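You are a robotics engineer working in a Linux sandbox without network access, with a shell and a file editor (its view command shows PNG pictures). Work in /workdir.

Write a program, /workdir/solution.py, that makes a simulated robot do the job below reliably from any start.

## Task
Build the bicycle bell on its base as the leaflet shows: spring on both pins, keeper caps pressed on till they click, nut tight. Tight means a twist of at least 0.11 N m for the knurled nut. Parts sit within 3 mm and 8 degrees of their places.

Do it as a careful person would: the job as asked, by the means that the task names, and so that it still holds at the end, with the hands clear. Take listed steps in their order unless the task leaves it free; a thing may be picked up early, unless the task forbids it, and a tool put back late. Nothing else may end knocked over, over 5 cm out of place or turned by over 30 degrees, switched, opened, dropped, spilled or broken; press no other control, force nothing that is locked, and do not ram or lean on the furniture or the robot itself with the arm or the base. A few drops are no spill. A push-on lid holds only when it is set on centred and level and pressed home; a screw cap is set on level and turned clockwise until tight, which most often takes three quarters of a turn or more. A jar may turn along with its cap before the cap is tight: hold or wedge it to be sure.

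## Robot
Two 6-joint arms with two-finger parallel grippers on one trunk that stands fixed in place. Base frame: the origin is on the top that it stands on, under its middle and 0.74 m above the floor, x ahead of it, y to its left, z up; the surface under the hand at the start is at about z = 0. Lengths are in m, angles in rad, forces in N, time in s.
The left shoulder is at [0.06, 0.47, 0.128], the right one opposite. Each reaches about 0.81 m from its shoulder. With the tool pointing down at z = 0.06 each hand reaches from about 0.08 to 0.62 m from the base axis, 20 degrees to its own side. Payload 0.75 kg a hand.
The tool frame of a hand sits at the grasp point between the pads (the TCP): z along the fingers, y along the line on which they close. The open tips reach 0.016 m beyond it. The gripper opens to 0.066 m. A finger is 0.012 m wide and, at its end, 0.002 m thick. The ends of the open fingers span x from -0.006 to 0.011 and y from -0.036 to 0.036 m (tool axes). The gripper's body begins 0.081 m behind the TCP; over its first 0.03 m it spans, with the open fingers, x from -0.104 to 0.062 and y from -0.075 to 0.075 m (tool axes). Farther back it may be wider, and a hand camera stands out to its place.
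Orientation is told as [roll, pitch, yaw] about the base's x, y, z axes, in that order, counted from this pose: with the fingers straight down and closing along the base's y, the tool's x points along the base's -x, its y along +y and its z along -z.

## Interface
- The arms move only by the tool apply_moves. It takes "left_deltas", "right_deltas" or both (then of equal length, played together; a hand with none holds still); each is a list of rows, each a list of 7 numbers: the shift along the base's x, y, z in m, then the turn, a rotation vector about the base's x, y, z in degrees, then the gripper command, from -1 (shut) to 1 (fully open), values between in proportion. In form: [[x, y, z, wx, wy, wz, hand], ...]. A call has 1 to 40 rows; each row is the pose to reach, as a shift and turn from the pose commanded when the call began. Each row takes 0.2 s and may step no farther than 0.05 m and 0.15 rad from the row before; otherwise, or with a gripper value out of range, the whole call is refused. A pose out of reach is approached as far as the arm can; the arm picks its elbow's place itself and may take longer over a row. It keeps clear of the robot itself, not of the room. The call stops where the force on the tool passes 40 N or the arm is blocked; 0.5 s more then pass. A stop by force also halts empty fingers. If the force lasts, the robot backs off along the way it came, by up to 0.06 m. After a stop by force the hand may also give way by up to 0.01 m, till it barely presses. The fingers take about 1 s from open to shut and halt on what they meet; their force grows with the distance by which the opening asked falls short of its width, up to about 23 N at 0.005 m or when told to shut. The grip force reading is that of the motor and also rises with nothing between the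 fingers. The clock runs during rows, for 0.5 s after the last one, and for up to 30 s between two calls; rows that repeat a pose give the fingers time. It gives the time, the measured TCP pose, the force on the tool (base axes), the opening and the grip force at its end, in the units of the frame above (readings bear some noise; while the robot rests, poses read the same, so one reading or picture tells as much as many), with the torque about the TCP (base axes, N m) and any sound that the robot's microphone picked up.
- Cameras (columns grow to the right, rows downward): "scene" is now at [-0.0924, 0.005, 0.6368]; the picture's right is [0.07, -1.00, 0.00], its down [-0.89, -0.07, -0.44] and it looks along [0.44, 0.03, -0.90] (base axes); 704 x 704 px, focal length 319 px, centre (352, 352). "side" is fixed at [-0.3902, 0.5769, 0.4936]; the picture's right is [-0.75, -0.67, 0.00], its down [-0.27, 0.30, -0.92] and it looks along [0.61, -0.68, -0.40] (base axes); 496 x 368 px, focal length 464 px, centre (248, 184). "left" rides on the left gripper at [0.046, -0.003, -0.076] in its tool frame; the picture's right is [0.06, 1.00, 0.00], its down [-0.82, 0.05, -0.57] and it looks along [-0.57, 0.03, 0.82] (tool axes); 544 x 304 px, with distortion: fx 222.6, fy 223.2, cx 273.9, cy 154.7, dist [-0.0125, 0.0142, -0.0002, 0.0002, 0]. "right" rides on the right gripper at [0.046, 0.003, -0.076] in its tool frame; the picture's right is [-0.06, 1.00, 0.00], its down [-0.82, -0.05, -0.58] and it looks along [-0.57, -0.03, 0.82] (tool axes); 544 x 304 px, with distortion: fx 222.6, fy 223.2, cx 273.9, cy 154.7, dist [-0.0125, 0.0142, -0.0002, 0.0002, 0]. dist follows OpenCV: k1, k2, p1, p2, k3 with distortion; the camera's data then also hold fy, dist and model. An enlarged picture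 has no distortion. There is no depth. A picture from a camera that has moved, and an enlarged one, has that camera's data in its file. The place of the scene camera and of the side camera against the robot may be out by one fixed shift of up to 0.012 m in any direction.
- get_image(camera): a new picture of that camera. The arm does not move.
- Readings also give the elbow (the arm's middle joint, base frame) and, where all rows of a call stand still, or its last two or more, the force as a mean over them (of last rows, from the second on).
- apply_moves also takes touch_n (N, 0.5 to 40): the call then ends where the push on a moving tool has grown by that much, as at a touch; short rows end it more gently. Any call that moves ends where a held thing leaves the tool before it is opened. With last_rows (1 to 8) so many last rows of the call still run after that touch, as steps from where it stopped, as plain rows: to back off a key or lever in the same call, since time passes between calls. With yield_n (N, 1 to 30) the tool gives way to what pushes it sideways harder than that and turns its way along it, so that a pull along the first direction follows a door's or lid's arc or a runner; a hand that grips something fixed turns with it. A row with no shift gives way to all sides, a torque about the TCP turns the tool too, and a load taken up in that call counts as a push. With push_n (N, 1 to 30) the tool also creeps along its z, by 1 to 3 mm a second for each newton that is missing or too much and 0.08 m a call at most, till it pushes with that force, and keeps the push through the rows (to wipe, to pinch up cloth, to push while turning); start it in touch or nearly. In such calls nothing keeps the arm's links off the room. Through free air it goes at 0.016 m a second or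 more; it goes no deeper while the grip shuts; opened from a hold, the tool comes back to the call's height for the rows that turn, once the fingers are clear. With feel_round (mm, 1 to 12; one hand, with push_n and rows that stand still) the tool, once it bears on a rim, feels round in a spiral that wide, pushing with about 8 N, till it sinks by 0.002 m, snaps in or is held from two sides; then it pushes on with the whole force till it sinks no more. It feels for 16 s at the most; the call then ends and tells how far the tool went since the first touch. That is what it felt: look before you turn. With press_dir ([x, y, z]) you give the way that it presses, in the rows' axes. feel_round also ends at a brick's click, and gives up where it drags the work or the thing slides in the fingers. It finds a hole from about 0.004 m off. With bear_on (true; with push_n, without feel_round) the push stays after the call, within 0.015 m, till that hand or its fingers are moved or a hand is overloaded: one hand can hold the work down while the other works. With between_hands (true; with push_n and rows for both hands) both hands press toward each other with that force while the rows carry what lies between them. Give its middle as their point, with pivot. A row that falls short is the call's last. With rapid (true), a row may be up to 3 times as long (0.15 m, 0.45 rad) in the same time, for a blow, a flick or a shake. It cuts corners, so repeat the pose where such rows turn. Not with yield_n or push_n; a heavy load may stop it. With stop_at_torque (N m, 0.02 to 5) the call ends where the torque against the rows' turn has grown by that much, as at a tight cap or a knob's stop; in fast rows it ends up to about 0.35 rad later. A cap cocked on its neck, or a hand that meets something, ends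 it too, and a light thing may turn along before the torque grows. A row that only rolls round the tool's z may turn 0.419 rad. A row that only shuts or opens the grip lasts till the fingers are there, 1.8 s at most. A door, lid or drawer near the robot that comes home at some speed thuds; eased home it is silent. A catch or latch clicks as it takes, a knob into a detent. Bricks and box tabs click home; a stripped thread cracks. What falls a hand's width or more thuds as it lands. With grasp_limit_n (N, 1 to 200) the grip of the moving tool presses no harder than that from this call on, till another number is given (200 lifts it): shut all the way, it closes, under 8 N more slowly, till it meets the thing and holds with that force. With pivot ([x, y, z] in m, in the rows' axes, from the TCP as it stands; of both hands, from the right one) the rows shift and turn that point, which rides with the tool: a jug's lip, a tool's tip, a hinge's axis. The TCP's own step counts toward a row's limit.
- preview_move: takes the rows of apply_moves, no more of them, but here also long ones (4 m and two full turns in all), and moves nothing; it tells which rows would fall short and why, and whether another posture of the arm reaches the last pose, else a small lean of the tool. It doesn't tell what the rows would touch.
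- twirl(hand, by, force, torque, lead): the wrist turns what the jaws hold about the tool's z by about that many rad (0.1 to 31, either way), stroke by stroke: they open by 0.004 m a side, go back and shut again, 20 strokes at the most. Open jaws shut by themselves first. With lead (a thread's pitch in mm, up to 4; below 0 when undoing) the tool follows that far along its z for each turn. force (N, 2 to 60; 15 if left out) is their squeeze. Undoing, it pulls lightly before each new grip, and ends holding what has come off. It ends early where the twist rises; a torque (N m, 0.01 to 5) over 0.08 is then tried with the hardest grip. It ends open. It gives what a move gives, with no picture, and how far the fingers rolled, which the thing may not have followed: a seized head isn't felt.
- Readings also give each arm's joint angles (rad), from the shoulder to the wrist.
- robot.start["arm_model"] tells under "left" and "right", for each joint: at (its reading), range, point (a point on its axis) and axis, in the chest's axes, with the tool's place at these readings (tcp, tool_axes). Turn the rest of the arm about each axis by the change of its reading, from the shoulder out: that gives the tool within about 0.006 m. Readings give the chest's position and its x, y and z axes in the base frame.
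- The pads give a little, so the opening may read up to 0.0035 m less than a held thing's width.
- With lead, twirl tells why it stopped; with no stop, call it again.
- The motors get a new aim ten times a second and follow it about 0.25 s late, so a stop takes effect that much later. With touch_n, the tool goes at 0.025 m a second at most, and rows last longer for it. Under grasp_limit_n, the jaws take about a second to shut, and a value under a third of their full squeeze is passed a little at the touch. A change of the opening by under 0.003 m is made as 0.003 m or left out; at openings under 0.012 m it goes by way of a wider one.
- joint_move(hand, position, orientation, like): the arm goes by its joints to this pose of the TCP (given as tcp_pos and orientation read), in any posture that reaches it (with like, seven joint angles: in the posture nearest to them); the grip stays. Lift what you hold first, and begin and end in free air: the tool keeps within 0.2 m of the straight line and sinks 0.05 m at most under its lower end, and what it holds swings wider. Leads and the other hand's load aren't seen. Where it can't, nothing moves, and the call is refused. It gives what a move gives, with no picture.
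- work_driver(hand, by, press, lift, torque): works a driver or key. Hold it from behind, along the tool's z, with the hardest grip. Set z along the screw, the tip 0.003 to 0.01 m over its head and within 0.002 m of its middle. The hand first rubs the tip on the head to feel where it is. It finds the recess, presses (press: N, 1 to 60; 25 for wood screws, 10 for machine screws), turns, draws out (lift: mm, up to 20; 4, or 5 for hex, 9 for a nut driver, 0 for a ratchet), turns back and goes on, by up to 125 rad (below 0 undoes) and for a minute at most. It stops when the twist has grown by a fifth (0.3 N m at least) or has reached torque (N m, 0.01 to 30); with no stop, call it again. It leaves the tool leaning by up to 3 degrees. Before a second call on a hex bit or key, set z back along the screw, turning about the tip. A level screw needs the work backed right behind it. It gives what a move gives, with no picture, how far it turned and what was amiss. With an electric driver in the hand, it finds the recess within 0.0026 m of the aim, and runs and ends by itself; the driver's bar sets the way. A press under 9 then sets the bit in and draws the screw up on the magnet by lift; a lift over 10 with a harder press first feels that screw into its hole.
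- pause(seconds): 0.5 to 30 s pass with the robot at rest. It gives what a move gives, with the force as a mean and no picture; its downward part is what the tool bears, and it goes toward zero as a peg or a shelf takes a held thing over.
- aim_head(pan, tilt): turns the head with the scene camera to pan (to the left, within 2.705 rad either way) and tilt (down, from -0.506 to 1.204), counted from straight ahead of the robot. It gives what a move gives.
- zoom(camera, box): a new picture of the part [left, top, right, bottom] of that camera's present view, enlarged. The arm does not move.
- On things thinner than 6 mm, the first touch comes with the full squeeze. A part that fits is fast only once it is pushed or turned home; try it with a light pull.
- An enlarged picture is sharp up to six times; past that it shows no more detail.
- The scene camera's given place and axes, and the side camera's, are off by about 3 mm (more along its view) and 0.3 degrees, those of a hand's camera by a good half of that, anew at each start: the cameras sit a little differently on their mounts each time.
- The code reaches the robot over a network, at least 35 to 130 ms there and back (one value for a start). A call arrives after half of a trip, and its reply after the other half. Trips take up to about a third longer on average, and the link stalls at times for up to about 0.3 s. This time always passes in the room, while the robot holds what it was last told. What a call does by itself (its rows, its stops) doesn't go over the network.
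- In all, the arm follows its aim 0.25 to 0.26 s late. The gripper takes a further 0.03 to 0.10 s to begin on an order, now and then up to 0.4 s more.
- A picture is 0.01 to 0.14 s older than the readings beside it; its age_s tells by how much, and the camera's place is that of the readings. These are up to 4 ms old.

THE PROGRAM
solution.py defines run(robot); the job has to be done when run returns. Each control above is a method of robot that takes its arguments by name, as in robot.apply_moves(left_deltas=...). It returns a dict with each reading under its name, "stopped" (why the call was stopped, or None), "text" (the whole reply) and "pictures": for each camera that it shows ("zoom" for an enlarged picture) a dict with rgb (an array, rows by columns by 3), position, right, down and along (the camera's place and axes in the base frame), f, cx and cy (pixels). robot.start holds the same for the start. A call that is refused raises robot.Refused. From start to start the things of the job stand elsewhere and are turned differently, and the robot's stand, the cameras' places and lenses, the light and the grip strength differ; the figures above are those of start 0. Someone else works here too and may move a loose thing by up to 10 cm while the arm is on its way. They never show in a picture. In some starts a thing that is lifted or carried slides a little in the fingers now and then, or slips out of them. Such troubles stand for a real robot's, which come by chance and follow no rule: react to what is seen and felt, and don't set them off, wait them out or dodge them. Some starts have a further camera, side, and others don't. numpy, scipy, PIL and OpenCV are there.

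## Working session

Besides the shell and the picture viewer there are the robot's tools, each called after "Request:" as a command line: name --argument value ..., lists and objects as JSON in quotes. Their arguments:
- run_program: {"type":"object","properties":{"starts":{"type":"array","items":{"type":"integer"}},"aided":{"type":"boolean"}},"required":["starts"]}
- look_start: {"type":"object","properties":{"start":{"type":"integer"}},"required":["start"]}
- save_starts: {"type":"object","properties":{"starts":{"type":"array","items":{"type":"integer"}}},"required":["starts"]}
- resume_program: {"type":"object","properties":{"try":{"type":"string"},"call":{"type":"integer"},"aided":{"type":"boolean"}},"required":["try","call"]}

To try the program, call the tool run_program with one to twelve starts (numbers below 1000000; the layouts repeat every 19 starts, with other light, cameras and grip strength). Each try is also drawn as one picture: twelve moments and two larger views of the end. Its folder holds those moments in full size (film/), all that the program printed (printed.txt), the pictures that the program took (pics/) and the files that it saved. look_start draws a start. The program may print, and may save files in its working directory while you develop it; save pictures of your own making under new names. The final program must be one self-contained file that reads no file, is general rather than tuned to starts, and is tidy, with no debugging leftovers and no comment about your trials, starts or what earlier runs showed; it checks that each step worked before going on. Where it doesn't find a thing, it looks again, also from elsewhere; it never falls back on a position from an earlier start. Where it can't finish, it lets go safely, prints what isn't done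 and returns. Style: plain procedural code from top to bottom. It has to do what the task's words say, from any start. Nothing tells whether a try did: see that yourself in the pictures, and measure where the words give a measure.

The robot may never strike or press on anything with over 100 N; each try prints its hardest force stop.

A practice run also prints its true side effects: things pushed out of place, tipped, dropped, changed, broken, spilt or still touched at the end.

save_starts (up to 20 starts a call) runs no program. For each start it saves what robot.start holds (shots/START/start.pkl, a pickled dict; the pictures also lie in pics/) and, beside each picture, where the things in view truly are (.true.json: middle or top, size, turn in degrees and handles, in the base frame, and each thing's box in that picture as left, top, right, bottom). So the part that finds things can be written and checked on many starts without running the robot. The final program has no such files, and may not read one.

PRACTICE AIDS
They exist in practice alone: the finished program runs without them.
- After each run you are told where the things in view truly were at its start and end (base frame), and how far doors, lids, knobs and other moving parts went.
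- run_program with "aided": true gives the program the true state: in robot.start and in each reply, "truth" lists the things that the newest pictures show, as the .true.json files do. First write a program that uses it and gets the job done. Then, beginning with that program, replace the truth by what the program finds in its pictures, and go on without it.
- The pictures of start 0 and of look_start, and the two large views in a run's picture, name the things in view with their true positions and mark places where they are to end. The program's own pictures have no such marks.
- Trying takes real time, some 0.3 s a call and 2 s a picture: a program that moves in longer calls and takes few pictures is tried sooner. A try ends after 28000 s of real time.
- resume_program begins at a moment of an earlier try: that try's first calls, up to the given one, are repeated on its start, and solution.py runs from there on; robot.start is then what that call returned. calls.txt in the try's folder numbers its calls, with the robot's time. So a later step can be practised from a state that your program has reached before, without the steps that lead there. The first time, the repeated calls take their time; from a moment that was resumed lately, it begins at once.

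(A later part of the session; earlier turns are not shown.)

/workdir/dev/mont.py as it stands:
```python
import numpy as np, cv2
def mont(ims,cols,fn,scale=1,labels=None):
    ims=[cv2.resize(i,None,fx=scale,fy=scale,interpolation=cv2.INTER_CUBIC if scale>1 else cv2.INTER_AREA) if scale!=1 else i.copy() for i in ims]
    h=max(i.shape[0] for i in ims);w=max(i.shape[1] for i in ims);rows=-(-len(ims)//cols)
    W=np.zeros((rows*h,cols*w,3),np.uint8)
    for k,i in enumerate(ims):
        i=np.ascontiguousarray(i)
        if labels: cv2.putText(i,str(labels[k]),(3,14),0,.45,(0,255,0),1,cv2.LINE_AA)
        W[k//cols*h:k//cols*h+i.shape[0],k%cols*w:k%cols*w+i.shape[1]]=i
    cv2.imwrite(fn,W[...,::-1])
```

```bash
cd /workdir; cat src/70_plan.py; cat src/90_run.py
```

```text
# ---------------------------------------------------------------- choosing hands and grips

HOVER = 0.035
TILTS = (0, 12, -12, 24, -24, 36, -36, 48, -48)


def part_of(world, name):
    return next(part for part in world["parts"] if part["name"] == name)


def seat_of(world, part):
    """The frame in which a part is to end."""
    if part["kind"] == "spring":
        first = carry(part["host"]["frame"], np.array([*PIN_ON_LEVER, 3.1]) * MM)
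        second = carry(world["bell"], np.array([*SPRING_PIN, 3.1]) * MM)
        return pose([*(first + second)[:2] / 2, second[2]], turn(UP * math.atan2(*(second - first)[1::-1])))
    host = part["host"]["frame"] if part["host"] else world["bell"]
    return pose(carry(host, np.array(part["seat"]) * MM), turn(UP * math.radians(yaw_of(host))))


def hover_over(world, part):
    """How far above its seat a part is brought first: well over the post."""
    return max(part["entry"] + 0.025, DISH_HEIGHT + POST_HEIGHT + 0.015 - seat_of(world, part)[2, 3])


def wide_opening(part):
    return part["width"] + 0.010


def release_opening(part):
    return max(part["width"] + 0.005, 0.0125)


def grip_on(part, yaw, tilt, shallow=0.0):
    """A grip frame in the part's frame. A tilted hand holds with the lower corners of its fingertips."""
    sine, cosine = abs(math.sin(math.radians(tilt))), abs(math.cos(math.radians(tilt)))
    aside = 2.5 * MM * np.clip(math.sin(math.radians(2 * tilt)) / 0.75, -1, 1)
    deepest = part["band"] - part["floor"] - shallow
    depth = np.clip((deepest - (4.92 * MM - abs(aside)) * sine) / max(cosine, 0.1), min(deepest, 1.2 * MM), deepest)
    return pose([0, 0, part["band"]]) @ spun(z=yaw) @ spun(y=tilt) @ pose(rotation=DOWN) @ pose([aside, 0, depth])


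def grips_for(part, tilts=TILTS):
    """The ways of holding a part, each with its cost.

    The spring is held by its ends, since it would roll between fingers that close on its coil."""
    yaws = [90] if part["kind"] == "spring" else np.arange(0, max(1, part["period"] - 2), 15)
    depths = (0, 2.2 * MM) if part["kind"] == "ring" else (0,)
    return [((tilt / 35) ** 2 + 300 * shallow, grip_on(part, yaw, tilt, shallow))
            for tilt in tilts for yaw in yaws for shallow in depths]


def alike_turns(part):
    return [spun(z=yaw) for yaw in np.arange(0, 359, part["period"] or (15 if part["rest"] else 7.5))]


def reach_cost(hand, frame, rise):
    """The strain of working at a frame that is approached from so far above."""
    top = arm_angles(hand, as_read(hand, shifted(frame, rise * UP)))
    if top[2] < 0.5 or top[4] < 0.25 or not np.allclose(top, within_limits(hand, top)):
        return math.inf
    return strain(hand, arm_angles(hand, as_read(hand, frame)))


def room_cost(blocks, hand, frame, opening, back, distance, flare=0.0):
    """The cost of the tightest place on the way to a frame. With flare, more room is wanted farther back."""
    cost = 0.0
    for step in np.linspace(3 * MM, distance, max(3, int(distance / 0.013) if flare else 0)):
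        tips, body = clearance(blocks, shifted(frame, step * back), opening)
        if tips < 1.6 * MM or body < 6 * MM:
            return math.inf
        cost = max(cost, 400 * max(0, 4 * MM + flare * step - tips) + 50 * max(0, 0.03 - body))
    return cost if arm_clearance(blocks, hand, arm_angles(hand, as_read(hand, frame))) > 0 else math.inf


def approach(world, blocks, hand, frame, opening, slanted):
    """The cost and the way of coming to a frame on the table: from above, or else along the fingers."""
    if clearance(blocks, frame, opening)[0] > 0.1 * MM:
        ways = [(0.0, UP, HOVER), (0.5, -frame[:3, 2], 2 * HOVER)]
        for extra, back, distance in ways[:2 if slanted else 1]:
            # The hand arrives some millimetres off its aim, so it starts from where there is room for that.
            while distance < 0.11 and min(clearance(blocks, shifted(frame, (distance + 0.02) * back), opening)) < 0.012:
                distance += 0.015
            eyes = [carry(shifted(frame, step * back) @ pose(-hand["tips"]), world["lenses"][hand["name"]]["mount"][:3, 3])
                    for step in (0.01, distance)]
            cost = room_cost(blocks, hand, frame, opening, back, distance, 0.05)
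            spot = frame[None, :3, 3] + 6 * MM * UP
            blind = frame[2, 3] < DISH_HEIGHT and any(hidden(world["stand"], world["bell"], eye, spot, 4 * MM)[0] for eye in eyes)
            if cost < math.inf and not blind:
                return cost + extra, back, distance
    return math.inf, None, None


def cheapest(options, finish_cost, bound=math.inf):
    """The best of (cost, choice) options once finish_cost(choice) has added the rest of each cost."""
    best = bound, None
    for cost, choice in sorted(options, key=lambda item: item[0]):
        if cost >= best[0]:
            break
        rest, result = finish_cost(choice)
        if cost + rest < best[0]:
            best = cost + rest, result
    return best if best[1] is not None else (math.inf, None)


def plan_pick(world, blocks, hand, part, grip, bound=math.inf):
    """The cost of taking a part by this grip, and the way to do it. Ways that have failed cost more."""
    def finish_cost(turned):
        frame = part["frame"] @ turned @ grip
        if clearance(obstacles([(part["shape"], part["frame"])]), frame, part["width"] + 2 * MM)[0] >= 0:
            for extra, opening in ((0, wide_opening(part)), (2, release_opening(part)))[:1 if part["rest"] else 2]:
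                cost, back, distance = approach(world, blocks, hand, frame, opening, not part["rest"] or part["kind"] == "spring")
                if cost < math.inf:
                    return cost + extra, dict(hand=hand, grip=turned @ grip, turned=turned, back=back, distance=distance, opening=opening)
        return math.inf, None

    options = []
    for turned in alike_turns(part):
        frame = part["frame"] @ turned @ grip
        if frame[2, 2] < -0.55:
            failures = sum(norm(gap(frame, other)[3:]) < 0.4 for name, other in part["failed"] if name == hand["name"])
            options.append((reach_cost(hand, frame, HOVER) + 1.2 * failures, turned))
    return cheapest(options, finish_cost, bound)


def plan_seat(world, blocks, hand, part, grip, bound=math.inf):
    """The cost of seating a part that is held by this grip, and the turn in which to do it."""
    seat, rise, options = seat_of(world, part), hover_over(world, part), []
    for turned in alike_turns(part):
        frame = shifted(seat @ turned @ grip, part["entry"] * UP)
        options.append((reach_cost(hand, frame, rise - part["entry"]), turned))
    seat = shifted(seat, (part["drop"] - MM) * UP)
    return cheapest(options, lambda turned: (room_cost(blocks, hand, seat @ turned @ grip, release_opening(part), UP, rise), turned), bound)


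def plan_direct(world, part):
    """The best hand and grip for taking a part from where it lies straight to its seat."""
    around, others = obstacles(standing(world)), obstacles(standing(world, part))

    def finish_cost(choice):
        hand, grip = choice
        seat_cost, turned = plan_seat(world, others, hand, part, grip)
        pick_cost, plan = plan_pick(world, around, hand, part, grip) if seat_cost < math.inf else (math.inf, None)
        return seat_cost + pick_cost, plan and dict(plan, seat_turn=turned @ inverse(plan["turned"]))

    grips = grips_for(part, (0,) if part["kind"] == "nut" else TILTS)
    return cheapest([(cost, (hand, grip)) for hand in world["hands"].values() for cost, grip in grips], finish_cost, 9)


def plan_turning(world, part):
    """The best hand and grip for turning a part where it sits."""
    blocks = obstacles(standing(world))
    options = [(cost + 0.3 * hand["parked"], (hand, grip)) for hand in world["hands"].values() for cost, grip in grips_for(part)]
    return cheapest(options, lambda choice: plan_pick(world, blocks, choice[0], part, choice[1]))[1]


def plan_press(world, part):
    """A hand and a grip frame for pressing on a cap with the shut fingertips."""
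    top, blocks, options = carry(part["frame"], [0, 0, part["corners"][:, 2].max()]), obstacles(standing(world, part)), []
    for hand, yaw, lean in itertools.product(world["hands"].values(), range(0, 360, 15), (0, 7, 14, 20)):
        frame = pose(top, facing(hand, pose(top))) @ spun(y=-lean) @ spun(z=yaw) @ pose(rotation=DOWN)
        cost = (lean / 10) ** 2 + abs(math.cos(math.radians(yaw))) * lean / 10 + 0.3 * hand["parked"]
        options.append((cost + reach_cost(hand, frame, HOVER), (hand, frame)))
    return cheapest(options, lambda choice: (room_cost(blocks, *choice, 0.0, UP, HOVER), choice))[1]


def plan_screwing(world, nut):
    """The hand that stands best upright over the nut, and its grip frame above it."""
    options = []
    for hand in world["hands"].values():
        frame = pose(seat_of(world, nut)[:3, 3], facing(hand, world["bell"]) @ DOWN)
        options.append((reach_cost(hand, frame, HOVER) + 0.3 * hand["parked"], hand, shifted(frame, HOVER * UP)))
    return min(options, key=lambda option: option[0])[1:]


def free_spots(world, blocks, part):
    """Level places with room for a part, those first that both hands reach."""
    grid = np.array([[x, y, z] for x in np.arange(0.08, 0.46, 0.02) for y in np.arange(-0.3, 0.31, 0.02) for z in (0, BOARD_TOP)])
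    ring = round_points(0, 0, part["radius"] + 0.012, 0, 12)
    spots = []
    for spot in grid:
        solid_below = spot[2] == 0 or room_for(blocks, spot + ring - 3 * MM * UP).max() < 0
        if solid_below and room_for(blocks, spot + np.r_[ring, 0.5 * ring] + 4 * MM * UP).min() > 2 * MM:
            far = max(norm((spot - hand["shoulder"])[:2]) for hand in world["hands"].values())
            room = room_for(blocks, spot + np.array([[0, 0, 0.07], [0, 0, 0.11]])).min()
            spots.append((20 * max(0, far - 0.53) + 15 * max(0, 0.07 - room) + 5 * max(0, 0.11 - norm((spot - world["bell"][:3, 3])[:2])), spot))
    chosen = []
    for cost, spot in sorted(spots, key=lambda item: item[0]):
        if len(chosen) < 5 and all(norm(spot - other) > 0.05 for _, other in chosen):
            chosen.append((cost, spot))
    return chosen


def plan_place(blocks, spots, hand, part, grip):
    """The cost and the frame of setting down a part held by this grip: upright, or from upside down on its side."""
    yaw, tilt = math.degrees(math.atan2(-grip[0, 1], grip[1, 1])), math.degrees(math.atan2(grip[2, 0], -grip[2, 2]))
    options = []
    for (spot_cost, spot), heading, rest in itertools.product(spots, range(0, 360, 20), (0, 10, 20, 30)):
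        ending = -math.copysign(rest + (90 if abs(tilt) > 110 else 0), tilt)
        turned = spun(z=heading) @ spun(y=ending) @ spun(z=-yaw)
        corners = carry(turned, part["corners"] - part["middle"])
        place = pose(spot - corners[:, 2].min() * UP) @ turned @ pose(-part["middle"])
        options.append((spot_cost + (rest / 12) ** 2 + reach_cost(hand, place @ grip, HOVER), place))
    return cheapest(options, lambda place: (room_cost(blocks, hand, place @ grip, wide_opening(part), UP, HOVER), place))


def plan_relay(world, part):
    """The best way of taking a part to set it down where it can be taken better."""
    around, others = obstacles(standing(world)), obstacles(standing(world, part))
    spots = free_spots(world, others, part)
    tilts = (116, -116, 128, -128, 140, -140) if lean_of(part["frame"]) > 135 else range(-72, 73, 6)

    def finish_cost(choice):
        hand, grip = choice
        pick_cost, plan = plan_pick(world, around, hand, part, grip)
        return pick_cost + (plan_place(others, spots, hand, part, grip)[0] if plan else 0), plan

    return cheapest([(0.3 * cost, (hand, grip)) for hand in world["hands"].values() for cost, grip in grips_for(part, tilts)], finish_cost)


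def plan_lookout(world, hands, point, distance, side=None):
    """A hand and a grip frame from which its camera sees a point, if possible from a given side."""
    placed = standing(world)
    blocks, options = obstacles(placed), []
    for hand, yaw, tilt in itertools.product(hands, range(0, 360, 20), (0, 15, -15, 30, -30, 45, -45)):
        frame = pose(point) @ spun(z=yaw) @ spun(y=tilt) @ pose(rotation=DOWN) @ pose([0, 0, -distance])
        eye = carry(frame @ pose(-hand["tips"]), world["lenses"][hand["name"]]["mount"][:3, 3])
        slant = 0 if side is None else 3 * norm(unit(eye - point)[:2] - 0.45 * side[:2])
        options.append((reach_cost(hand, frame, 0.01) + (tilt / 35) ** 2 + slant + 0.3 * hand["parked"], (hand, frame, eye)))

    def finish_cost(choice):
        hand, frame, eye = choice
        room = travel_room(blocks, hand, arm_angles(hand, as_read(hand, frame)))
        blind = any(hidden(shape, place, eye, np.array([point + 0.06 * UP * (point[2] > 0.05)]), 4 * MM)[0] for shape, place in world["fixed"])
        return math.inf if room < 0.015 else 3 * blind + 60 * max(0, 0.035 - room), (hand, frame)

    return cheapest(options, finish_cost)[1]

# ---------------------------------------------------------------- keeping track of the things

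def new_world(robot):
    hands = {name: new_hand(robot, name) for name in ("left", "right")}
    lenses = {name: lens_of(robot.start["pictures"][name], hand["read"]) for name, hand in hands.items()}
    return dict(robot=robot, hands=hands, lenses=lenses, shift=np.zeros(3), parts=parts_in_order(), bell=None,
                fixed=[(robot_shape(hands.values()), np.eye(4))], boards=[gear_board_shape(), dome_board_shape()],
                leaflet=leaflet_shape(), stand=stand_shape(), dish=dish_shape(), post=post_shape(), crown=crown_shape())


def park_both(world):
    for hand in world["hands"].values():
        park(obstacles(standing(world)), hand)


def aim_head(world, pan, tilt):
    world["robot"].aim_head(pan=pan, tilt=tilt)
    world["lenses"]["scene"] = lens_of(world["robot"].get_image(camera="scene")["pictures"]["scene"])
    view = whole_table(world)
    learn_table(world, view)
    return view


def survey(world):
    """Finds the leaflet, the stand and the boards with the scene camera, from several places if need be."""
    park_both(world)
    for pan, tilt in ((0, 1.15), (0.5, 0.9), (-0.5, 0.9)):
        view = aim_head(world, pan, tilt)
        del world["fixed"][1:]
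        leaflet = find_leaflet(world, view)
        if leaflet is not None:
            world["fixed"].append((world["leaflet"], leaflet))
        if world["bell"] is None:
            world["bell"] = find_stand(world, view)
            if world["bell"] is None:
                continue
            world["shift"][2], world["bell"][2, 3] = DISH_HEIGHT - world["bell"][2, 3], DISH_HEIGHT
            view = whole_table(world)
        world["fixed"].append((world["stand"], world["bell"]))
        boards = [None, None]
        for index, shape in enumerate(world["boards"]):
            boards[index] = find_board(world, view, shape)
            if boards[index] is not None:
                world["fixed"].append((shape, boards[index]))
        if all(board is not None for board in boards):
            break
    require(world["bell"] is not None, "the stand was not found")
    return boards


def place_on_boards(world, boards):
    for part in world["parts"]:
        if part["rest"] and boards[part["rest"][0]] is not None:
            part["frame"], part["sure"] = boards[part["rest"][0]] @ pose(np.array(part["rest"][1:]) * MM), True


def meet_bell(world, hand):
    """Takes a hand's first look at the bell, which tells how that hand truly leans."""
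    for distance in (0.085, 0.11, 0.14):
        try:
            if look_from(world, [hand], world["bell"][:3, 3], distance):
                return sight_bell(world, hand, True)
        except Mishap as mishap:
            print("Looking at the bell again:", mishap)


def search(world, part):
    """Seeks a part with the scene camera, and then with the hands' cameras."""
    park_both(world)
    frame, like = max((seek_in(world, part, view) for view in table_views(world)), key=lambda item: item[1])
    ways = [world["bell"][:3, :3] @ spun(z=yaw)[:3, 0] for yaw in (90, 270, 180, 0)]
    middle = carry(world["bell"], [0.03, 0, 0.01 - DISH_HEIGHT])
    places = [(middle + 0.05 * way, way) for way in sorted(ways, key=lambda way: -way[0])]
    places += [(np.array([x, y, 0.01]), None) for y in (0.12, -0.12, 0.33, -0.33) for x in (0.12, 0.33)]
    for point, side in places:
        if like > (0.3 if point is places[0][0] else 0.42):
            break
        sighting = look_from(world, world["hands"].values(), point, 0.13, side)
        if sighting:
            frame, like = max((frame, like), seek_in(world, part, sighting[1]), key=lambda item: item[1])
    require(like > 0.3, "it was not found")
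    part["frame"], part["sure"] = frame, False


def inspect(world, part):
    """Makes sure, from close by, that a thing is the part and how it lies."""
    middle = carry(part["frame"], part["middle"])
    # How far the spring has rolled shows only when it is seen lengthwise.
    side = part["frame"][:3, 0] if part["kind"] == "spring" else None
    sighting = look_from(world, world["hands"].values(), middle, 0.07, side)
    require(sighting, "it is out of reach")
    hand, view = sighting
    frame, like = identify(world, part, hand["name"], middle, 0.016)
    if like < 0.42:
        again = identify(world, part, hand["name"], middle, 0.035)
        frame, like = max((frame, like), identify(world, part, hand["name"], carry(again[0], part["middle"]), 5 * MM),
                          key=lambda item: item[1])
    if like < 0.33:
        part["decoys"].append(middle)
        part["frame"] = None
        raise Mishap("what was taken for it is something else")
    shift = (middle - carry(frame, part["middle"])) * [1, 1, 0]
    if norm(shift) < 0.012 and not view["placed"]:
        hand["offset"], frame = hand["offset"] + shift, shifted(frame, shift)
    part["frame"], part["sure"], part["decoys"] = frame, True, []


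def find_again(world, part):
    """Finds a part that is not where it was. Its board may have been moved, or else the part alone."""
    before = {id(shape): frame for shape, frame in world["fixed"]}
    boards = survey(world)
    if part["rest"]:
        old, new = before.get(id(world["boards"][part["rest"][0]])), boards[part["rest"][0]]
        if old is None or new is None or np.abs(carry(new, [[0.1, 0, 0], [-0.1, 0, 0]]) - carry(old, [[0.1, 0, 0], [-0.1, 0, 0]])).max() < 5 * MM:
            part["rest"] = None
    place_on_boards(world, boards)
    if part["frame"] is None:
        search(world, part)


# ---------------------------------------------------------------- the job

def recover(world):
    """After a mishap, frees the hands: a part that is still held is put down."""
    for hand in world["hands"].values():
        part = hand["held"]
        if hand["parked"]:
            continue
        if part:
            send(hand, [hand["command"]] * 3)
        if part and not grips(hand, part):
            part["frame"], hand["held"] = None, None
        if not hand["held"] and hand["opening"] < 0.0125:
            set_opening(hand, 0.0125, grasp_limit_n=200)
        rise(hand, HOVER)
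        if hand["held"]:
            put_down(world, hand)


def attempt(world, part):
    """One try at bringing a part to its seat, or at least to where it can be taken there."""
    if part["frame"] is None:
        find_again(world, part)
    if not part["sure"]:
        inspect(world, part)
    cost, plan = plan_direct(world, part)
    if plan is None:
        cost, plan = plan_relay(world, part)
        part["sure"] = plan is not None
        require(plan, "no hand can take it")
        trace('== relay', part['name'], cost, plan['hand']['name'], np.degrees(math.atan2(plan['grip'][2, 0], -plan['grip'][2, 2])))
        pick(world, part, plan)
        put_down(world, plan["hand"])
        return
    trace('== plan', part['name'], cost, plan['hand']['name'], np.degrees(math.atan2(plan['grip'][2, 0], -plan['grip'][2, 2])))
    if part["kind"] == "dome":
        rehearse(world, part, plan)
    pick(world, part, plan)
    plan["hand"]["turn"] = plan["seat_turn"]
    seat(world, plan["hand"])


def make_fast(world, part):
    """Does what a part needs once it is on its seat."""
    if part["kind"] == "cap" and not part["fast"]:
        press_on(world, part)
    if part["kind"] == "nut":
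        screw_on(world, part)
    if part["name"] in ("lever", "second cap"):
        turn_straight(world, part["host"] or part)


def finished(part):
    return part["fast"] if part["kind"] in ("cap", "nut") else part["built"]


def build(world, part):
    troubled = False
    for _ in range(12):
        try:
            if troubled:
                recover(world)
            troubled = False
            trace_checkpoint(world, part['name'])
            if not part["built"]:
                attempt(world, part)
            if part["built"]:
                make_fast(world, part)
                return
        except (Mishap, world["robot"].Refused) as mishap:
            print("Trouble with the %s: %s" % (part["name"], mishap))
            trace('MISHAP', part['name'], mishap)
            troubled = True
    raise Mishap("the %s could not be fitted" % part["name"])


def prepare(world):
    place_on_boards(world, survey(world))
    for hand in world["hands"].values():
        sight_fingers(world, hand)
    views = table_views(world)
    for part in world["parts"]:
        if part["frame"] is None:
            frame, like = max((seek_in(world, part, view) for view in views), key=lambda item: item[1])
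            part["frame"] = frame if like > 0.3 else None
    for hand in world["hands"].values():
        meet_bell(world, hand)
    for part in world["parts"]:
        if part["frame"] is None:
            search(world, part)


def withdraw(world, troubled):
    """Leaves both hands empty and clear of the work."""
    for _ in range(3):
        try:
            if troubled:
                recover(world)
            park_both(world)
            return
        except (Mishap, world["robot"].Refused) as mishap:
            print("Trouble drawing back:", mishap)
            troubled = True


def run(robot):
    world = new_world(robot)
    try:
        prepare(world)
        for part in world["parts"]:
            build(world, part)
    except (Mishap, robot.Refused) as mishap:
        print("Stopped:", mishap)
    undone = [part["name"] for part in world["parts"] if not finished(part)]
    withdraw(world, bool(undone))
    print("Not done: " + ", ".join(undone) if undone else "The bell is built.")
```

```bash
cd /workdir; cat src/80_act.py
```

```text
# ---------------------------------------------------------------- looking with the hands

GOOD_MATCH = 0.28


def spread_in(frame, origin, sigmas):
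    """Covariance of a pose at origin, from spreads in mm and degrees along and about the axes of a frame."""
    axes = frame[:3, :3]
    mix = np.block([[axes, np.cross(axes.T, origin - frame[:3, 3]).T], [np.zeros((3, 3)), axes]])
    return mix @ np.diag(np.r_[np.array(sigmas[:3]) * MM, np.radians(sigmas[3:])] ** 2) @ mix.T


def hand_covers(world, hand, *apart_from):
    """What may hide something at the bell from a hand's camera, apart from the base itself."""
    others = [part for part in world["parts"] if not any(part is other for other in apart_from)]
    covers = [finger_cover(hand)] + [(part["shape"], part["frame"], 0.4 * MM) for part in others if part["built"]]
    return covers + [(part["shape"], grip_frame(hand) @ hand["hold"], MM) for part in others if part is hand["held"]]


def sight_fingers(world, hand):
    """Finds where the fingertips lie before the hand's camera."""
    frame, shape = grip_frame(hand), fingers_shape(hand["opening"])
    view = zoom_on(world, hand["name"], carry(frame, shape["points"]), 8 * MM)
    seen, match, _ = locate(shape, [frame], [view], spread(3, 3, 0.2, 0.2), 6 * MM)
    trace_view('fingers', view, [(shape, seen)])
    trace('fingers', match, carry(inverse(true_tool(hand)), seen[:3, 3]) * 1e3)
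    if match > GOOD_MATCH:
        hand["tips"] = carry(inverse(true_tool(hand)), seen[:3, 3])
    return match > GOOD_MATCH


def sight_fixed(world, hand, shape, frame, covariance, reach, but=None):
    """Fits something whose frame is known in a hand's camera, and mends the hand's pose by it."""
    view, covers = zoom_on(world, hand["name"], carry(frame, shape["points"]), reach), hand_covers(world, hand, but)
    deeper = unit(frame[:3, 3] - view["frame"][:3, 3]) * math.sqrt(covariance[2, 2])
    guesses = [shifted(frame, share * deeper) for share in (0, 0.9, -0.9, 1.8, -1.8)]
    seen, match, _ = locate(shape, guesses, [view], covariance, reach, covers, 8)
    trace_view('fixed', view, [(shape, seen)], covers)
    trace('  fixed', match, gap(frame, seen) * DEG, hand['offset'] * 1e3, np.degrees(turn_of(hand['lean'])))
    if match > 0.22:
        correct(hand, seen, frame)
        hand["at_bell"] = hand["lean"], hand["offset"]
    return match > 0.22


def sight_surroundings(world, hand, view):
    """Mends a hand's pose by all that is known and shows in its whole picture. Tells whether that was enough."""
    eye, covers = view["frame"], hand_covers(world, hand)
    loose = [(part["shape"], part["frame"]) for part in world["parts"] if part["rest"] and part["frame"] is not None]
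    fixed = [(shape, frame) for shape, frame in world["fixed"][1:] if shape is not world["leaflet"]]
    scene = dict(pieces=[(shape, inverse(eye) @ frame) for shape, frame in fixed[:1] + loose + fixed[1:]])
    starts = [(0.5, eye)]
    for guess in (eye @ spun(z=twist) for twist in (0, 3, -3)):
        for score, shift in slide(scene, guess, view, 36, covers, 2):
            starts.append((score * (1 - (norm(shift) / 70) ** 2), guess @ pose(rotation=turn(np.array([-shift[1], shift[0], 0]) / view["f"]))))
    covariance = spread_in(true_tool(hand), eye[:3, 3], (5, 5, 5, 3, 3, 3))
    fits = [refine(scene, start, [view], eye, covariance, covers, (6.0, 3.0, 1.5, 1.0))
            for _, start in sorted(starts, key=lambda item: -item[0])[:4]]
    seen, match, _ = max(fits, key=lambda fit: fit[1])
    count = len(seen_edges(scene, seen, view, covers)[0])
    trace_view('around', view, [(scene, seen)], covers[:1])
    trace('  around', match, count, gap(eye, seen) * DEG)
    if match < 0.33 or count < 150:
        return False
    correct(hand, seen, eye)
    view["frame"] = eye @ inverse(seen) @ eye
    return True


def sight_bell(world, hand, rough):
    """Mends a hand's pose by the bell's base or, once that is covered, by the dome."""
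    dome = part_of(world, "dome")
    if dome["built"]:
        seat = seat_of(world, dome)
        require(sight_fixed(world, hand, dome["shape"], seat, spread(8, 5, 0.05, 0.05), 0.015 if rough else 4 * MM, dome), "the dome was not seen")
        sight_fixed(world, hand, world["crown"], seat, spread(0.7, 0.2, 0.05, 0.05), 1.5 * MM, dome)
        return
    if rough:
        require(sight_fixed(world, hand, world["stand"], world["bell"], spread(12, 9, 3, 3), 0.03), "the stand was not seen")
    require(sight_fixed(world, hand, world["dish"], world["bell"], spread(2, 2, 1, 1), 3 * MM), "the base was not seen")


def close_up(world, hand, part, reach):
    return zoom_on(world, hand["name"], carry(part["frame"], part["corners"]), reach + 3 * MM)


def fit_part(view, part, covariance, reach, covers, turns=(np.eye(4),), depths=(0,)):
    """Fits a part near its known frame. Gives the frame and the match.

    The search starts from each of the turns, and from each of the depths, which are shares of its distance."""
    about, away = pose(part["middle"]), carry(part["frame"], part["middle"]) - view["frame"][:3, 3]
    guesses = [shifted(part["frame"], depth * away) @ about @ turned @ inverse(about) for turned in turns for depth in depths]
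    seen, match, _ = locate(part["shape"], guesses, [view], covariance, reach, covers)
    trace_view(part['kind'], view, [(part["shape"], seen)], covers)
    trace('  part', part['name'], match, gap(part['frame'], seen) * DEG)
    return seen, match


def grips(hand, part):
    return part["width"] - 3.8 * MM < hand["opening"] < part["width"] + 1.5 * MM


def sight_held(world, hand):
    """Measures how the part lies between the fingers; it may have slid or twisted there."""
    part, frame = hand["held"], grip_frame(hand)
    part["frame"] = frame @ hand["hold"]
    require(grips(hand, part), "it has left the fingers")
    covers = [finger_cover(hand), (world["post"], world["bell"], 0.5 * MM)]
    covariance = spread_in(frame, part["frame"][:3, 3], (1.5, 0.6, 1.0, 1.5, 2.5, 4))
    seen, match = fit_part(close_up(world, hand, part, 3 * MM), part, covariance, 3 * MM, covers)
    if match < max(0.4, 0.8 * hand["match"]):
        axes = part["frame"][:3, :3].T @ frame[:3, :3]
        turns = [spun(*pitch * axes[:, 1]) @ spun(z=yaw) for pitch in sorted(range(-40, 41, 10), key=abs)
                 for yaw in ((0, 6, -6, 12, -12) if part["period"] > 90 else (0,))]
        wider = fit_part(close_up(world, hand, part, 8 * MM), part, 9 * covariance, 8 * MM, covers, turns)
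        seen, match = wider if wider[1] > 1.15 * match else (seen, match)
    require(match > GOOD_MATCH, "it was not seen in the fingers")
    part["frame"], hand["hold"], hand["match"] = seen, inverse(frame) @ seen, max(match, 0.9 * hand["match"])


def sight_built(world, hand, part, swing, loose=False):
    """Measures a part on the bell that may have swung by so many degrees or, if loose, be off its seat."""
    riders = [other for other in world["parts"] if other["host"] is part and other["built"] and part["kind"] == "rotor"]
    place = seat_of(world, part)[:3, 3] + UP * part["drop"] * (part["kind"] == "nut") / 2
    model = dict(part, frame=pose(place, turn(UP * math.radians(yaw_of(part["frame"])))))
    if part["kind"] == "spring":
        model["frame"], swing = seat_of(world, part), 0
    if riders:
        model["shape"] = rotor_shape(*([other["seat"][0] for other in riders if other["kind"] == kind] for kind in ("ring", "cap")))
    covers = hand_covers(world, hand, part, *riders, part["kind"] == "spring" and part["host"]) + [(world["post"], world["bell"], 0)]
    turns = [spun(z=yaw) for yaw in (sorted(range(-swing, swing + 1, 5), key=abs) if part["period"] > 90 else (0,))]
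    view = close_up(world, hand, model, 4 * MM if loose else 1.5 * MM)
    seen, match = fit_part(view, model, spread(0.7, 0.7, 1.0, 4 if swing else 1), 1.4 * MM, covers, turns)
    if loose:
        turns = [spun(z=yaw) for yaw in (0, 7, -7)] if part["kind"] == "spring" else turns
        free = fit_part(view, model, spread(2, 2, 2, 4), 4 * MM, covers, turns, (0, -0.02, 0.02, -0.04))
        seen, match = free if free[1] > (1.0 if part["kind"] == "nut" else 1.15) * match else (seen, match)
    if match > GOOD_MATCH:
        part["frame"] = seen
        for rider in riders:
            rider["frame"] = seat_of(world, rider)
    return match > GOOD_MATCH


def follow_part(world, hand, part, reach):
    """Fits a part that is to be taken in a hand's camera. What it seems shifted by is put down to the hand."""
    covers = hand_covers(world, hand, part) + [(world["post" if part["frame"][2, 3] > 0.07 else "stand"], world["bell"], MM)]
    turns = [spun(z=yaw) for yaw in ((0, -6, 6) if part["period"] and reach > 5 * MM else (0,))]
    depths = (0, -0.04, 0.04) if reach > 3 * MM else (0,)
    rolls = part["kind"] == "spring" and not part["rest"]
    covariance = spread(reach / MM, min(reach / MM, 4), 8 if rolls else 1, 3)
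    seen, match = fit_part(close_up(world, hand, part, reach), part, covariance, reach, covers, turns, depths)
    # A part's peg looks much like the part.
    found = match > (0.36 if part["rest"] and not part["built"] else GOOD_MATCH)
    if found:
        shift = carry(part["frame"], part["middle"]) - carry(seen, part["middle"])
        hand["offset"], part["frame"] = hand["offset"] + shift, shifted(seen, shift)
    return found


# ---------------------------------------------------------------- taking and placing

def bring(world, hand, frame):
    """Parks the other hand, and takes this one to a frame in free air."""
    for other in world["hands"].values():
        if other is not hand:
            park(obstacles(standing(world)), other)
    travel(obstacles(standing(world)), hand, frame)


def look_from(world, hands, point, distance, side=None):
    """Brings one of the hands to where it sees a point. Gives that hand and its whole picture, or None."""
    lookout = plan_lookout(world, hands, point, distance, side)
    if lookout is None:
        return None
    hand, frame = lookout
    trust_bell(hand)
    set_opening(hand, FULL_OPENING)
    bring(world, hand, frame)
    view = zoom_on(world, hand["name"])
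    view["placed"] = sight_surroundings(world, hand, view)
    learn_table(world, view)
    return hand, view


def pick(world, part, plan):
    """Takes a part and lifts it. One that is not where it was thought to be loses its frame."""
    hand, grip, back = plan["hand"], plan["grip"], plan["back"]
    set_opening(hand, plan["opening"], grasp_limit_n=200)
    bring(world, hand, shifted(part["frame"] @ grip, (plan["distance"] + 0.02) * back))
    if not part["rest"]:
        sight_surroundings(world, hand, zoom_on(world, hand["name"]))
    part["failed"].append((hand["name"], part["frame"] @ grip))
    for reach, height, last in ((0.015, plan["distance"] - 0.01, 5 * MM), (4 * MM, 0.012, 3 * MM), (2 * MM, 0.0, 2 * MM)):
        if not follow_part(world, hand, part, reach):
            part["frame"] = None
            raise Mishap("it was not at its place")
        short = sink(hand, shifted(part["frame"] @ grip, height * back), back=back, last=last)
        require(short < 4 * MM, "the fingers did not get down to it")
    set_opening(hand, 0.0, grasp_limit_n=part["squeeze"])
    trace('  shut', hand['opening'] * 1e3)
    hand["held"], hand["hold"], hand["match"] = part, inverse(grip_frame(hand)) @ part["frame"], 0.0
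    part["rest"] = None
    sight_held(world, hand)
    rise(hand, plan["distance"], back)
    sight_held(world, hand)
    part["failed"].pop()


def let_go(world, hand, distance, share=1.0):
    """Opens as wide as there is room for, and draws back."""
    part, frame = hand["held"], grip_frame(hand)
    part["frame"] = frame @ hand["hold"]
    blocks = obstacles(standing(world))
    roomy = clearance(blocks, shifted(frame, 3 * MM * UP), wide_opening(part))[0] > 2.5 * MM
    hand["held"] = None
    set_opening(hand, wide_opening(part) if roomy else release_opening(part), grasp_limit_n=200)
    trace('  open', roomy, gap(frame, grip_frame(hand))[:3] * 1e3)
    rise(hand, distance, share=share)


def put_down(world, hand):
    """Sets the held part down at a free place."""
    part, blocks = hand["held"], obstacles(standing(world))
    trust_bell(hand)
    place = plan_place(blocks, free_spots(world, blocks, part), hand, part, inverse(hand["hold"]))[1]
    require(place is not None, "there is no place to put it down")
    frame = place @ inverse(hand["hold"])
    trace('  put down', place[:3, 3] * 1e3, lean_of(place))
    bring(world, hand, shifted(frame, HOVER * UP))
    sink(hand, shifted(frame, 0.011 * UP), last=4 * MM)
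    short = sink(hand, shifted(frame, -0.012 * UP), guided=True)
    trace('  short', short * 1e3)
    hand["offset"] = hand["offset"] + (0.012 - short) * UP
    let_go(world, hand, HOVER, 0.5)
    part["sure"] = False


def aim(world, hand, height):
    """The grip frame at which the held part is so far above its seat."""
    return shifted(seat_of(world, hand["held"]) @ hand["turn"] @ inverse(hand["hold"]), height * UP)


def lower(world, hand, height, **options):
    return sink(hand, aim(world, hand, height), hand["hold"][:3, 3], **options)


def rehearse(world, part, plan):
    """Looks at the bell from where the hand will hold the dome, which then hides it."""
    hand, frame = plan["hand"], seat_of(world, part) @ plan["seat_turn"] @ plan["grip"]
    trust_bell(hand)
    set_opening(hand, FULL_OPENING)
    bring(world, hand, shifted(frame, hover_over(world, part) * UP))
    sight_bell(world, hand, True)
    sink(hand, shifted(frame, (part["entry"] + 3 * MM) * UP), last=5 * MM)
    sight_bell(world, hand, False)


def line_up(world, hand):
    """Lowers the held part in stages till its bore meets the pin. Before each, it is measured against its seat."""
    part = hand["held"]
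    entry = SHOULDER_HEIGHT if part["kind"] == "rotor" else part["entry"]
    stages = (part["entry"] + 0.02, 5 * MM), (entry + 9 * MM, 3 * MM), (entry - MM, 2 * MM)
    for index, (height, last) in enumerate(stages):
        sight_held(world, hand)
        if part["kind"] != "dome":
            sight_bell(world, hand, index == 0)
        if part["host"] and part["kind"] != "nut" and index < 2:
            sight_built(world, hand, part["host"], 0 if index else 10)
        trace('  at', gap(aim(world, hand, 0), grip_frame(hand)) * DEG)
        lower(world, hand, height, last=last, waits=5 * (index == 2))


def send_home(world, hand):
    """Takes the part from the top of its pin down to its seat. Tells whether it got there."""
    part = hand["held"]
    short = lower(world, hand, part["drop"], last=2.5 * MM, guided=True)
    trace('  short', short * 1e3)
    if part["kind"] not in ("spring", "cap", "nut") or hand["clicked"]:
        return short < part["slack"] or hand["clicked"]
    # These enter by so little, or slip past their pins so easily, that only the camera can tell.
    sight_held(world, hand)
    sight_bell(world, hand, False)
    if part["kind"] == "spring":
        return short < part["slack"] and np.linalg.norm(off_seat(world, part)[:, :2], axis=1).max() < 2 * MM
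    miss = part["frame"][:3, 3] - seat_of(world, part)[:3, 3]
    trace('  entered', miss * 1e3)
    return hand["clicked"] or miss[2] < (part["entry"] + part["drop"]) / 2 or (part["kind"] == "nut" and norm(miss[:2]) < 0.8 * MM)


def askew(world, part):
    """By how many degrees a part is turned from its seat."""
    return wrapped(yaw_of(part["frame"]) - yaw_of(seat_of(world, part)), part["period"]) if part["period"] > 90 else 0


def off_seat(world, part):
    """How far a part's bore, or each of the spring's eyes, is from where it is to end."""
    ends = np.array([[-SPRING_EYE, 0, 0], [SPRING_EYE, 0, 0]] if part["kind"] == "spring" else [[0, 0, 0]]) * MM
    miss = np.array([min(carry(part["frame"], ends) - end, key=norm) for end in carry(seat_of(world, part), ends)])
    trace('  off', part['name'], miss.ravel() * 1e3, askew(world, part), lean_of(part['frame']))
    return miss


def sits(world, part):
    """Whether a part, as last measured, is on its pin or pins and down on its seat."""
    miss = off_seat(world, part)
    farthest, highest = (3.5 * MM, part["entry"] + MM) if part["kind"] == "nut" else (2.2 * MM, 2.5 * MM)
    return np.linalg.norm(miss[:, :2], axis=1).max() < farthest and -2.5 * MM < miss[:, 2].min() and miss[:, 2].max() < highest


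def seen_seated(world, hand, part):
    """Whether the hand's camera shows a part at its place; None if it does not show it at all."""
    if part["kind"] != "dome":
        sight_bell(world, hand, True)
    if part["host"] and part["kind"] != "nut":
        sight_built(world, hand, part["host"], 25 if part["kind"] == "cap" else 10)
    return sits(world, part) if sight_built(world, hand, part, 15, True) else None


def check_seated(world, hand, part):
    """Makes sure that a part which was just let go sits at its place, if need be by a second look from elsewhere."""
    part["built"] = True
    verdict = seen_seated(world, hand, part)
    trace_truth(world, part)
    if not verdict and look_from(world, [hand], seat_of(world, part)[:3, 3], 0.075, -grip_frame(hand)[:3, 0]):
        verdict = seen_seated(world, hand, part)
    part["built"] = bool(verdict) or part["fast"]
    if verdict is None and not part["built"]:
        part["frame"] = None
    require(part["built"], "it does not sit at its place")


def seat(world, hand):
    """Puts the held part on its seat, lets go of it and checks it."""
    part, hand["clicked"] = hand["held"], False
    trust_bell(hand)
    bring(world, hand, aim(world, hand, hover_over(world, part) + 5 * MM))
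    for tries_left in (4, 3, 2, 1, 0):
        line_up(world, hand)
        home = send_home(world, hand)
        trace('  seated', home, gap(aim(world, hand, 0), grip_frame(hand)) * DEG)
        if home:
            break
        require(tries_left, "it does not go onto its pin")
        rise(hand, 0.03, share=0.5)
    part["fast"] = hand["clicked"] and part["kind"] == "cap"
    let_go(world, hand, hover_over(world, part))
    check_seated(world, hand, part)


# ---------------------------------------------------------------- making fast

ROLL_AXIS = np.array([-4.0, 0, 0]) * MM  # in the grip frame
STROKE = 5.4
TIGHT = 0.18


def press_on(world, cap):
    """Presses a cap till it clicks, with the shut fingertips, which cannot slide along it."""
    plan = plan_press(world, cap)
    require(plan, "no hand can press it")
    hand, frame = plan
    hand["clicked"] = False
    trust_bell(hand)
    set_opening(hand, 0.0)
    bring(world, hand, shifted(frame, (HOVER + 5 * MM) * UP))
    sight_bell(world, hand, True)
    sink(hand, shifted(frame, 0.012 * UP), last=4 * MM)
    require(follow_part(world, hand, cap, 4 * MM), "it was not seen under the fingers")
    trace_checkpoint(world, 'press')
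    sink(hand, shifted(frame, MM * UP))
    press(hand, 34)
    cap["fast"] = hand["clicked"]
    rise(hand, HOVER)
    set_opening(hand, 0.04)
    check_seated(world, hand, cap)
    require(cap["fast"], "it did not click")


def turn_straight(world, part):
    """Turns a seated part about its pin till it points as the leaflet shows."""
    for _ in range(3):
        trace('  askew', askew(world, part))
        plan = plan_turning(world, part) if abs(askew(world, part)) > 3.5 else None
        if plan is None:
            return
        hand, frame = plan["hand"], part["frame"] @ plan["grip"]
        trust_bell(hand)
        set_opening(hand, wide_opening(part))
        bring(world, hand, shifted(frame, (HOVER + 0.015) * UP))
        for height, last in ((0.015, 4 * MM), (0.0, 2 * MM)):
            sight_bell(world, hand, height > 0)
            sight_built(world, hand, part, 5)
            require(sink(hand, shifted(part["frame"] @ plan["grip"], height * UP), last=last) < 4 * MM, "the fingers did not get down to it")
        set_opening(hand, 0.0)
        about, angle = pose(part["frame"][:3, 3]), -askew(world, part)
        swing = about @ spun(z=angle) @ inverse(about)
        send(hand, [nudged(hand["command"], gap(true_tool(hand), swing @ true_tool(hand)) * share) for share in (0.5, 1, 1)])
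        part["frame"] = swing @ part["frame"]
        set_opening(hand, wide_opening(part))
        rise(hand, HOVER + 0.015)
        sight_bell(world, hand, True)
        sight_built(world, hand, part, 15)
        trace_truth(world, part)


def twist(hand):
    """The torque with which the hand's roll is resisted."""
    return -hand["read"][:3, 2] @ hand["reply"][hand["name"] + "_ft_torque"]


def straddle(world, hand, nut):
    """Brings the open fingers around the nut, with the wrist's axis on the post, unless they are there."""
    def goal(height):
        heading = math.radians(yaw_of(grip_frame(hand) @ pose(rotation=DOWN)))
        return pose(seat_of(world, nut)[:3, 3] + height * UP, turn(UP * heading) @ DOWN) @ pose(-ROLL_AXIS)

    sight_bell(world, hand, True)
    miss = gap(goal(0), grip_frame(hand))
    trace('  straddle', miss * DEG)
    if norm(miss[:2]) > 3 * MM or not 1.2 * MM < miss[2] < 7 * MM:
        if miss[2] < 0.02:
            rise(hand, 0.022)
        sink(hand, goal(0.016), ROLL_AXIS, last=4 * MM)
        sight_bell(world, hand, False)
        require(sink(hand, goal(5 * MM), ROLL_AXIS) < 3 * MM, "the fingers did not get down to it")


def tighten(hand):
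    """Turns on in small steps till the twist is well over what is asked. Tells whether it came to that."""
    for _ in range(8):
        roll(hand, 0.045)
        trace('   twist', twist(hand))
        if twist(hand) > TIGHT:
            return True
        if hand["sense"] * arm_angles(hand, hand["read"])[5] > 2.88:
            break
    return False


def screw_on(world, nut):
    """Turns the nut down stroke by stroke, and tight."""
    hand, frame = plan_screwing(world, nut)
    trust_bell(hand)
    set_opening(hand, 0.03)
    bring(world, hand, frame)
    anchor(hand)
    for _ in range(14):
        roll(hand, -STROKE / 2 - hand["sense"] * arm_angles(hand, hand["command"])[5])
        straddle(world, hand, nut)
        set_opening(hand, 0.0)
        tight = grips(hand, nut) and not roll(hand, STROKE, stop_at_torque=0.08) and tighten(hand)
        set_opening(hand, 0.03)
        if tight or not sight_built(world, hand, nut, 0, True):
            break
    rise(hand, HOVER)
    check_seated(world, hand, nut)
    nut["fast"] = tight and nut["frame"][2, 3] < seat_of(world, nut)[2, 3] + 2.5 * MM
    require(nut["fast"], "it did not come tight")
```

Request:
resume_program --try "025_start9" --call 114 --aided true

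```text
start 9: the program ran to its end; ended at 163 s after 29 calls; force stops 0; side effects: none; picture: runs/026_start9/film.png
truly, at the start (base frame, m): thumb lever middle [0.264, 0.142, 0.032], turned -120.0 degrees; return spring middle [0.221, 0.054, 0.025], turned -120.0 degrees; step gear middle [0.192, 0.192, 0.027], turned -120.0 degrees; bell rotor middle [0.327, 0.068, 0.008], turned 86.0 degrees; striker ring middle [0.276, -0.223, 0.025], turned -84.0 degrees; striker ring middle [0.281, -0.278, 0.025], turned -84.0 degrees; bell dome middle [0.413, -0.062, 0.018], turned 169.0 degrees; keeper cap middle [0.286, -0.327, 0.024], turned -84.0 degrees; keeper cap middle [0.291, -0.372, 0.024], turned -84.0 degrees; knurled nut middle [0.174, -0.291, 0.007], turned -175.0 degrees; dome board middle [0.338, -0.287, 0.013], turned -84.0 degrees; gear board middle [0.208, 0.12, 0.016], turned -120.0 degrees; leaflet middle [0.603, -0.092, 0.133], turned -96.0 degrees
truly, at the end (base frame, m): thumb lever middle [0.26, -0.03, 0.087], turned -87.0 degrees; return spring middle [0.28, 0.059, 0.017], turned -53.0 degrees; step gear middle [0.192, 0.192, 0.027], turned -120.0 degrees; bell rotor middle [0.327, 0.068, 0.008], turned 86.0 degrees; striker ring middle [0.276, -0.223, 0.025], turned -84.0 degrees; striker ring middle [0.281, -0.278, 0.025], turned -84.0 degrees; bell dome middle [0.413, -0.062, 0.018], turned 169.0 degrees; keeper cap middle [0.286, -0.327, 0.024], turned -84.0 degrees; keeper cap middle [0.291, -0.372, 0.024], turned -84.0 degrees; knurled nut middle [0.174, -0.291, 0.007], turned -175.0 degrees; dome board middle [0.338, -0.287, 0.013], turned -84.0 degrees; gear board middle [0.207, 0.12, 0.016], turned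 -120.0 degrees
Stopped: it has left the fingers
Not done: spring, gear, rotor, first ring, second ring, first cap, second cap, dome, nut
time 105
```

```bash
cd /workdir; cat dev/base.py; ls runs | tail -5
```

```text
import sys,glob,pickle,json,time
sys.path.insert(0,'/workdir/dev')
from mont import mont
for _f in sorted(glob.glob('/workdir/src/*.py')): exec(compile(open(_f).read(),_f,'exec'))
np.set_printoptions(precision=3,suppress=True,linewidth=170)
def overlay(view,items,covers=(),k=2,crop=None):
    im=cv2.resize(view['rgb'],None,fx=k,fy=k,interpolation=cv2.INTER_CUBIC)
    for j,(shape,frame) in enumerate(items):
        _,_,px,_=seen_edges(shape,frame,view,covers)
        for u,v in px: cv2.circle(im,(int(((u+.5)*k-.5)*16),int(((v+.5)*k-.5)*16)),12,[(0,255,0),(255,0,255),(0,255,255),(255,255,0)][j%4],-1,cv2.LINE_AA,4)
    return im
def loadpic(f):
    c=json.load(open(f.replace('.png','.json'))); c={k:(np.array(v) if isinstance(v,list) else v) for k,v in c.items()}
    c['rgb']=cv2.imread(f)[...,::-1].copy(); return prepared(c)
DEBUG=None
def trace(*a):
    if DEBUG: print(*[np.round(x,2) if isinstance(x,(np.ndarray,float)) else x for x in a],file=DEBUG,flush=True)
VIEWS=[0]
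def trace_view(name,view,items,covers=()):
    if DEBUG:
        import os; os.makedirs('v',exist_ok=True); VIEWS[0]+=1; trace('  [v%d %s]'%(VIEWS[0],name))
        cv2.imwrite('v/%03d_%s.jpg'%(VIEWS[0],name),overlay(view,items,covers,k=2 if view['rgb'].shape[1]<600 else 1)[...,::-1],[1,88])
        pickle.dump(dict(view={k:view[k] for k in('f','cx','cy','frame','camera')},rgb=cv2.imencode('.png',view['rgb'])[1],frames=[f for _,f in items],covers=[(len(c[0]['points']),c[1],c[2]) for c in covers]),open('v/%03d.pkl'%VIEWS[0],'wb'))
def trace_reply(reply):
    if DEBUG:
        L=[l for l in reply.get('text','').split('\n') if not l.startswith(('left_','right_','clock','chest','head pan','left joints allow','right joints allow','stops so far')) and l.strip()]
        if L or reply.get('stopped'): trace('  REPLY',reply.get('stopped'),' | '.join(L)[:600])
class Count:
    def __init__(s,r,n=0): s.r=r; s.start=r.start; s.Refused=r.Refused; s.n=n
    def __getattr__(s,n):
        def f(**k):
            s.n+=1; return getattr(s.r,n)(**k)
        return f
def checkpoint(w,label,extra=None):
    r=w['robot']; w['robot']=None
    for h in w['hands'].values(): h['robot']=None; h['reply']={k:v for k,v in h['reply'].items() if k!='pictures'}
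    pickle.dump((w,extra),open('ck_%d.pkl'%r.n,'wb')); w['robot']=r
    for h in w['hands'].values(): h['robot']=r
    trace('#### checkpoint',r.n,label,'t=%.0f'%(time.time()-T0))
def restore(robot,run,n):
    w,extra=pickle.load(open(glob.glob('/workdir/runs/%s*/ck_%d.pkl'%(run,n))[0],'rb')); w['robot']=Count(robot,n)
    for h in w['hands'].values(): h['robot']=w['robot']; h['at_bell']=h['at_bell'] if isinstance(h['at_bell'],tuple) else (h['lean'],h['at_bell'])
    for p,f in zip(w['parts'],parts_in_order()):
        for k in ('shape','drop','slack','band','floor','entry','width','squeeze'): p[k]=f[k]
        p.setdefault('failed',[]); p.setdefault('fast',p['built'] and p['kind']=='cap')
    return w
T0=time.time()
DEG=np.array([1e3,1e3,1e3,57.3,57.3,57.3])
def trace_truth(w,part):
    if DEBUG and 'truth' in w['robot'].start:
        T=w['robot'].get_image(camera='scene').get('truth') or []; T+=w['robot'].get_image(camera=[h for h in w['hands'].values() if not h['parked']][0]['name']).get('truth') or []
        T={(t['name'],tuple(t['centre'])):t for t in T if np.hypot(*(np.array(t['centre'][:2])-w['bell'][:2,3]))<.06}
        trace('  TRUTH bell yaw %.1f'%yaw_of(w['bell']),'; '.join('%s %s z%s y%.0f t%.0f'%(t['name'].split()[-1],t['centre'][:2],t['foot_top_z'],t['yaw'],t['tilt']) for t in T.values()))
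def trace_checkpoint(w,label):
    if DEBUG and not any(p['name']==label and p['built'] and (p['fast'] or p['kind'] not in('cap','nut')) for p in w['parts']): checkpoint(w,label)
_run=run
def dev_run(robot,resume=None,first=None):
    global DEBUG,new_world,prepare
    DEBUG=open('dbg.txt','w')
    if resume:
        w=restore(robot,*resume); new_world=lambda r:w; prepare=first or (lambda w:None); _run(w['robot'])
    else: _run(Count(robot))
    print('time %.0f'%(time.time()-T0))
025_start5
025_start7
025_start8
025_start9
026_start9
```

```bash
cd /workdir; cat runs/026_start9/dbg.txt | cut -c1-220 | head -70; ls runs/026_start9/v
```

```text
  travel left 0 0.02 3.0 [ 32.95 121.53]
  travel right 0.2 0.2 -0.55 [126.26  22.4 ]
  [v1 spring]
  part spring 0.67 [-2.54  2.01  4.99  0.43  0.36 -0.56]
   sink 13.0 [  0.32  -1.09 -30.97] [0.29 0.12 0.17]
   sink 9.0 [  0.55   0.89 -17.67] [ 0.32 -0.1  -0.08]
   sink 5.1 [ -1.04  -0.84 -14.88] [-0.07 -0.07  0.24]
   sink 4.3 [ 0.83 -0.44 -6.97] [ 0.25 -0.26  0.04]
   sink 5.8 [ 0.18  0.13 -3.67] [ 0.1  -0.17  0.  ]
   sink 3.0 [ 0.47  0.21 -0.77] [ 0.1  -0.17  0.  ]
  [v2 spring]
  part spring 0.65 [ 0.37 -0.48 -0.3   0.14 -0.2   0.52]
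   sink 4.9 [-1.72 -0.   -8.69] [-0.31 -0.31  0.42]
   sink 3.0 [-0.14  1.04 -5.88] [ 0.06 -0.2   0.19]
   sink 3.0 [-0.48  1.32 -3.78] [-0.08  0.02  0.2 ]
   sink 3.8 [ 1.34 -0.16  2.93] [ 0.22 -0.16  0.27]
  [v3 spring]
  part spring 0.64 [ 0.15  0.11 -0.12 -0.14 -0.44  0.28]
   sink 3.2 [-0.07  1.43 -8.79] [-0.17  0.01  0.27]
   sink 3.1 [-0.89 -1.61 -8.1 ] [-0.4   0.14  0.1 ]
   sink 2.8 [-1.75 -1.13 -6.31] [-0.65  0.16  0.17]
   sink 2.2 [ 1.3   0.16 -0.49] [-0.08 -0.05  0.07]
  shut 0.0
   rise [0.77 1.56 6.71] [ 0.2  -0.18 -0.23] [-1.0, -4.1, -2.9]
   rise [0.46 0.76 8.2 ] [-0.1  -0.14 -0.23] [-0.5, -2.3, -3.5]
   rise [ 0.16 -0.41 11.29] [-0.3  -0.16 -0.26] [0.1, -1.6, -3.9]
   rise [ 0.32 -0.17 19.79] [-0.49 -0.05 -0.2 ] [-0.8, -0.6, -4.5]
   rise [ 0.74  2.43 38.2 ] [-0.19 -0.09 -0.19] [-0.6, -2.2, -4.7]
  travel right 0.2 0.2 -0.71 [ 28.18 124.73]
001.pkl
001_spring.jpg
002.pkl
002_spring.jpg
003.pkl
003_spring.jpg
```

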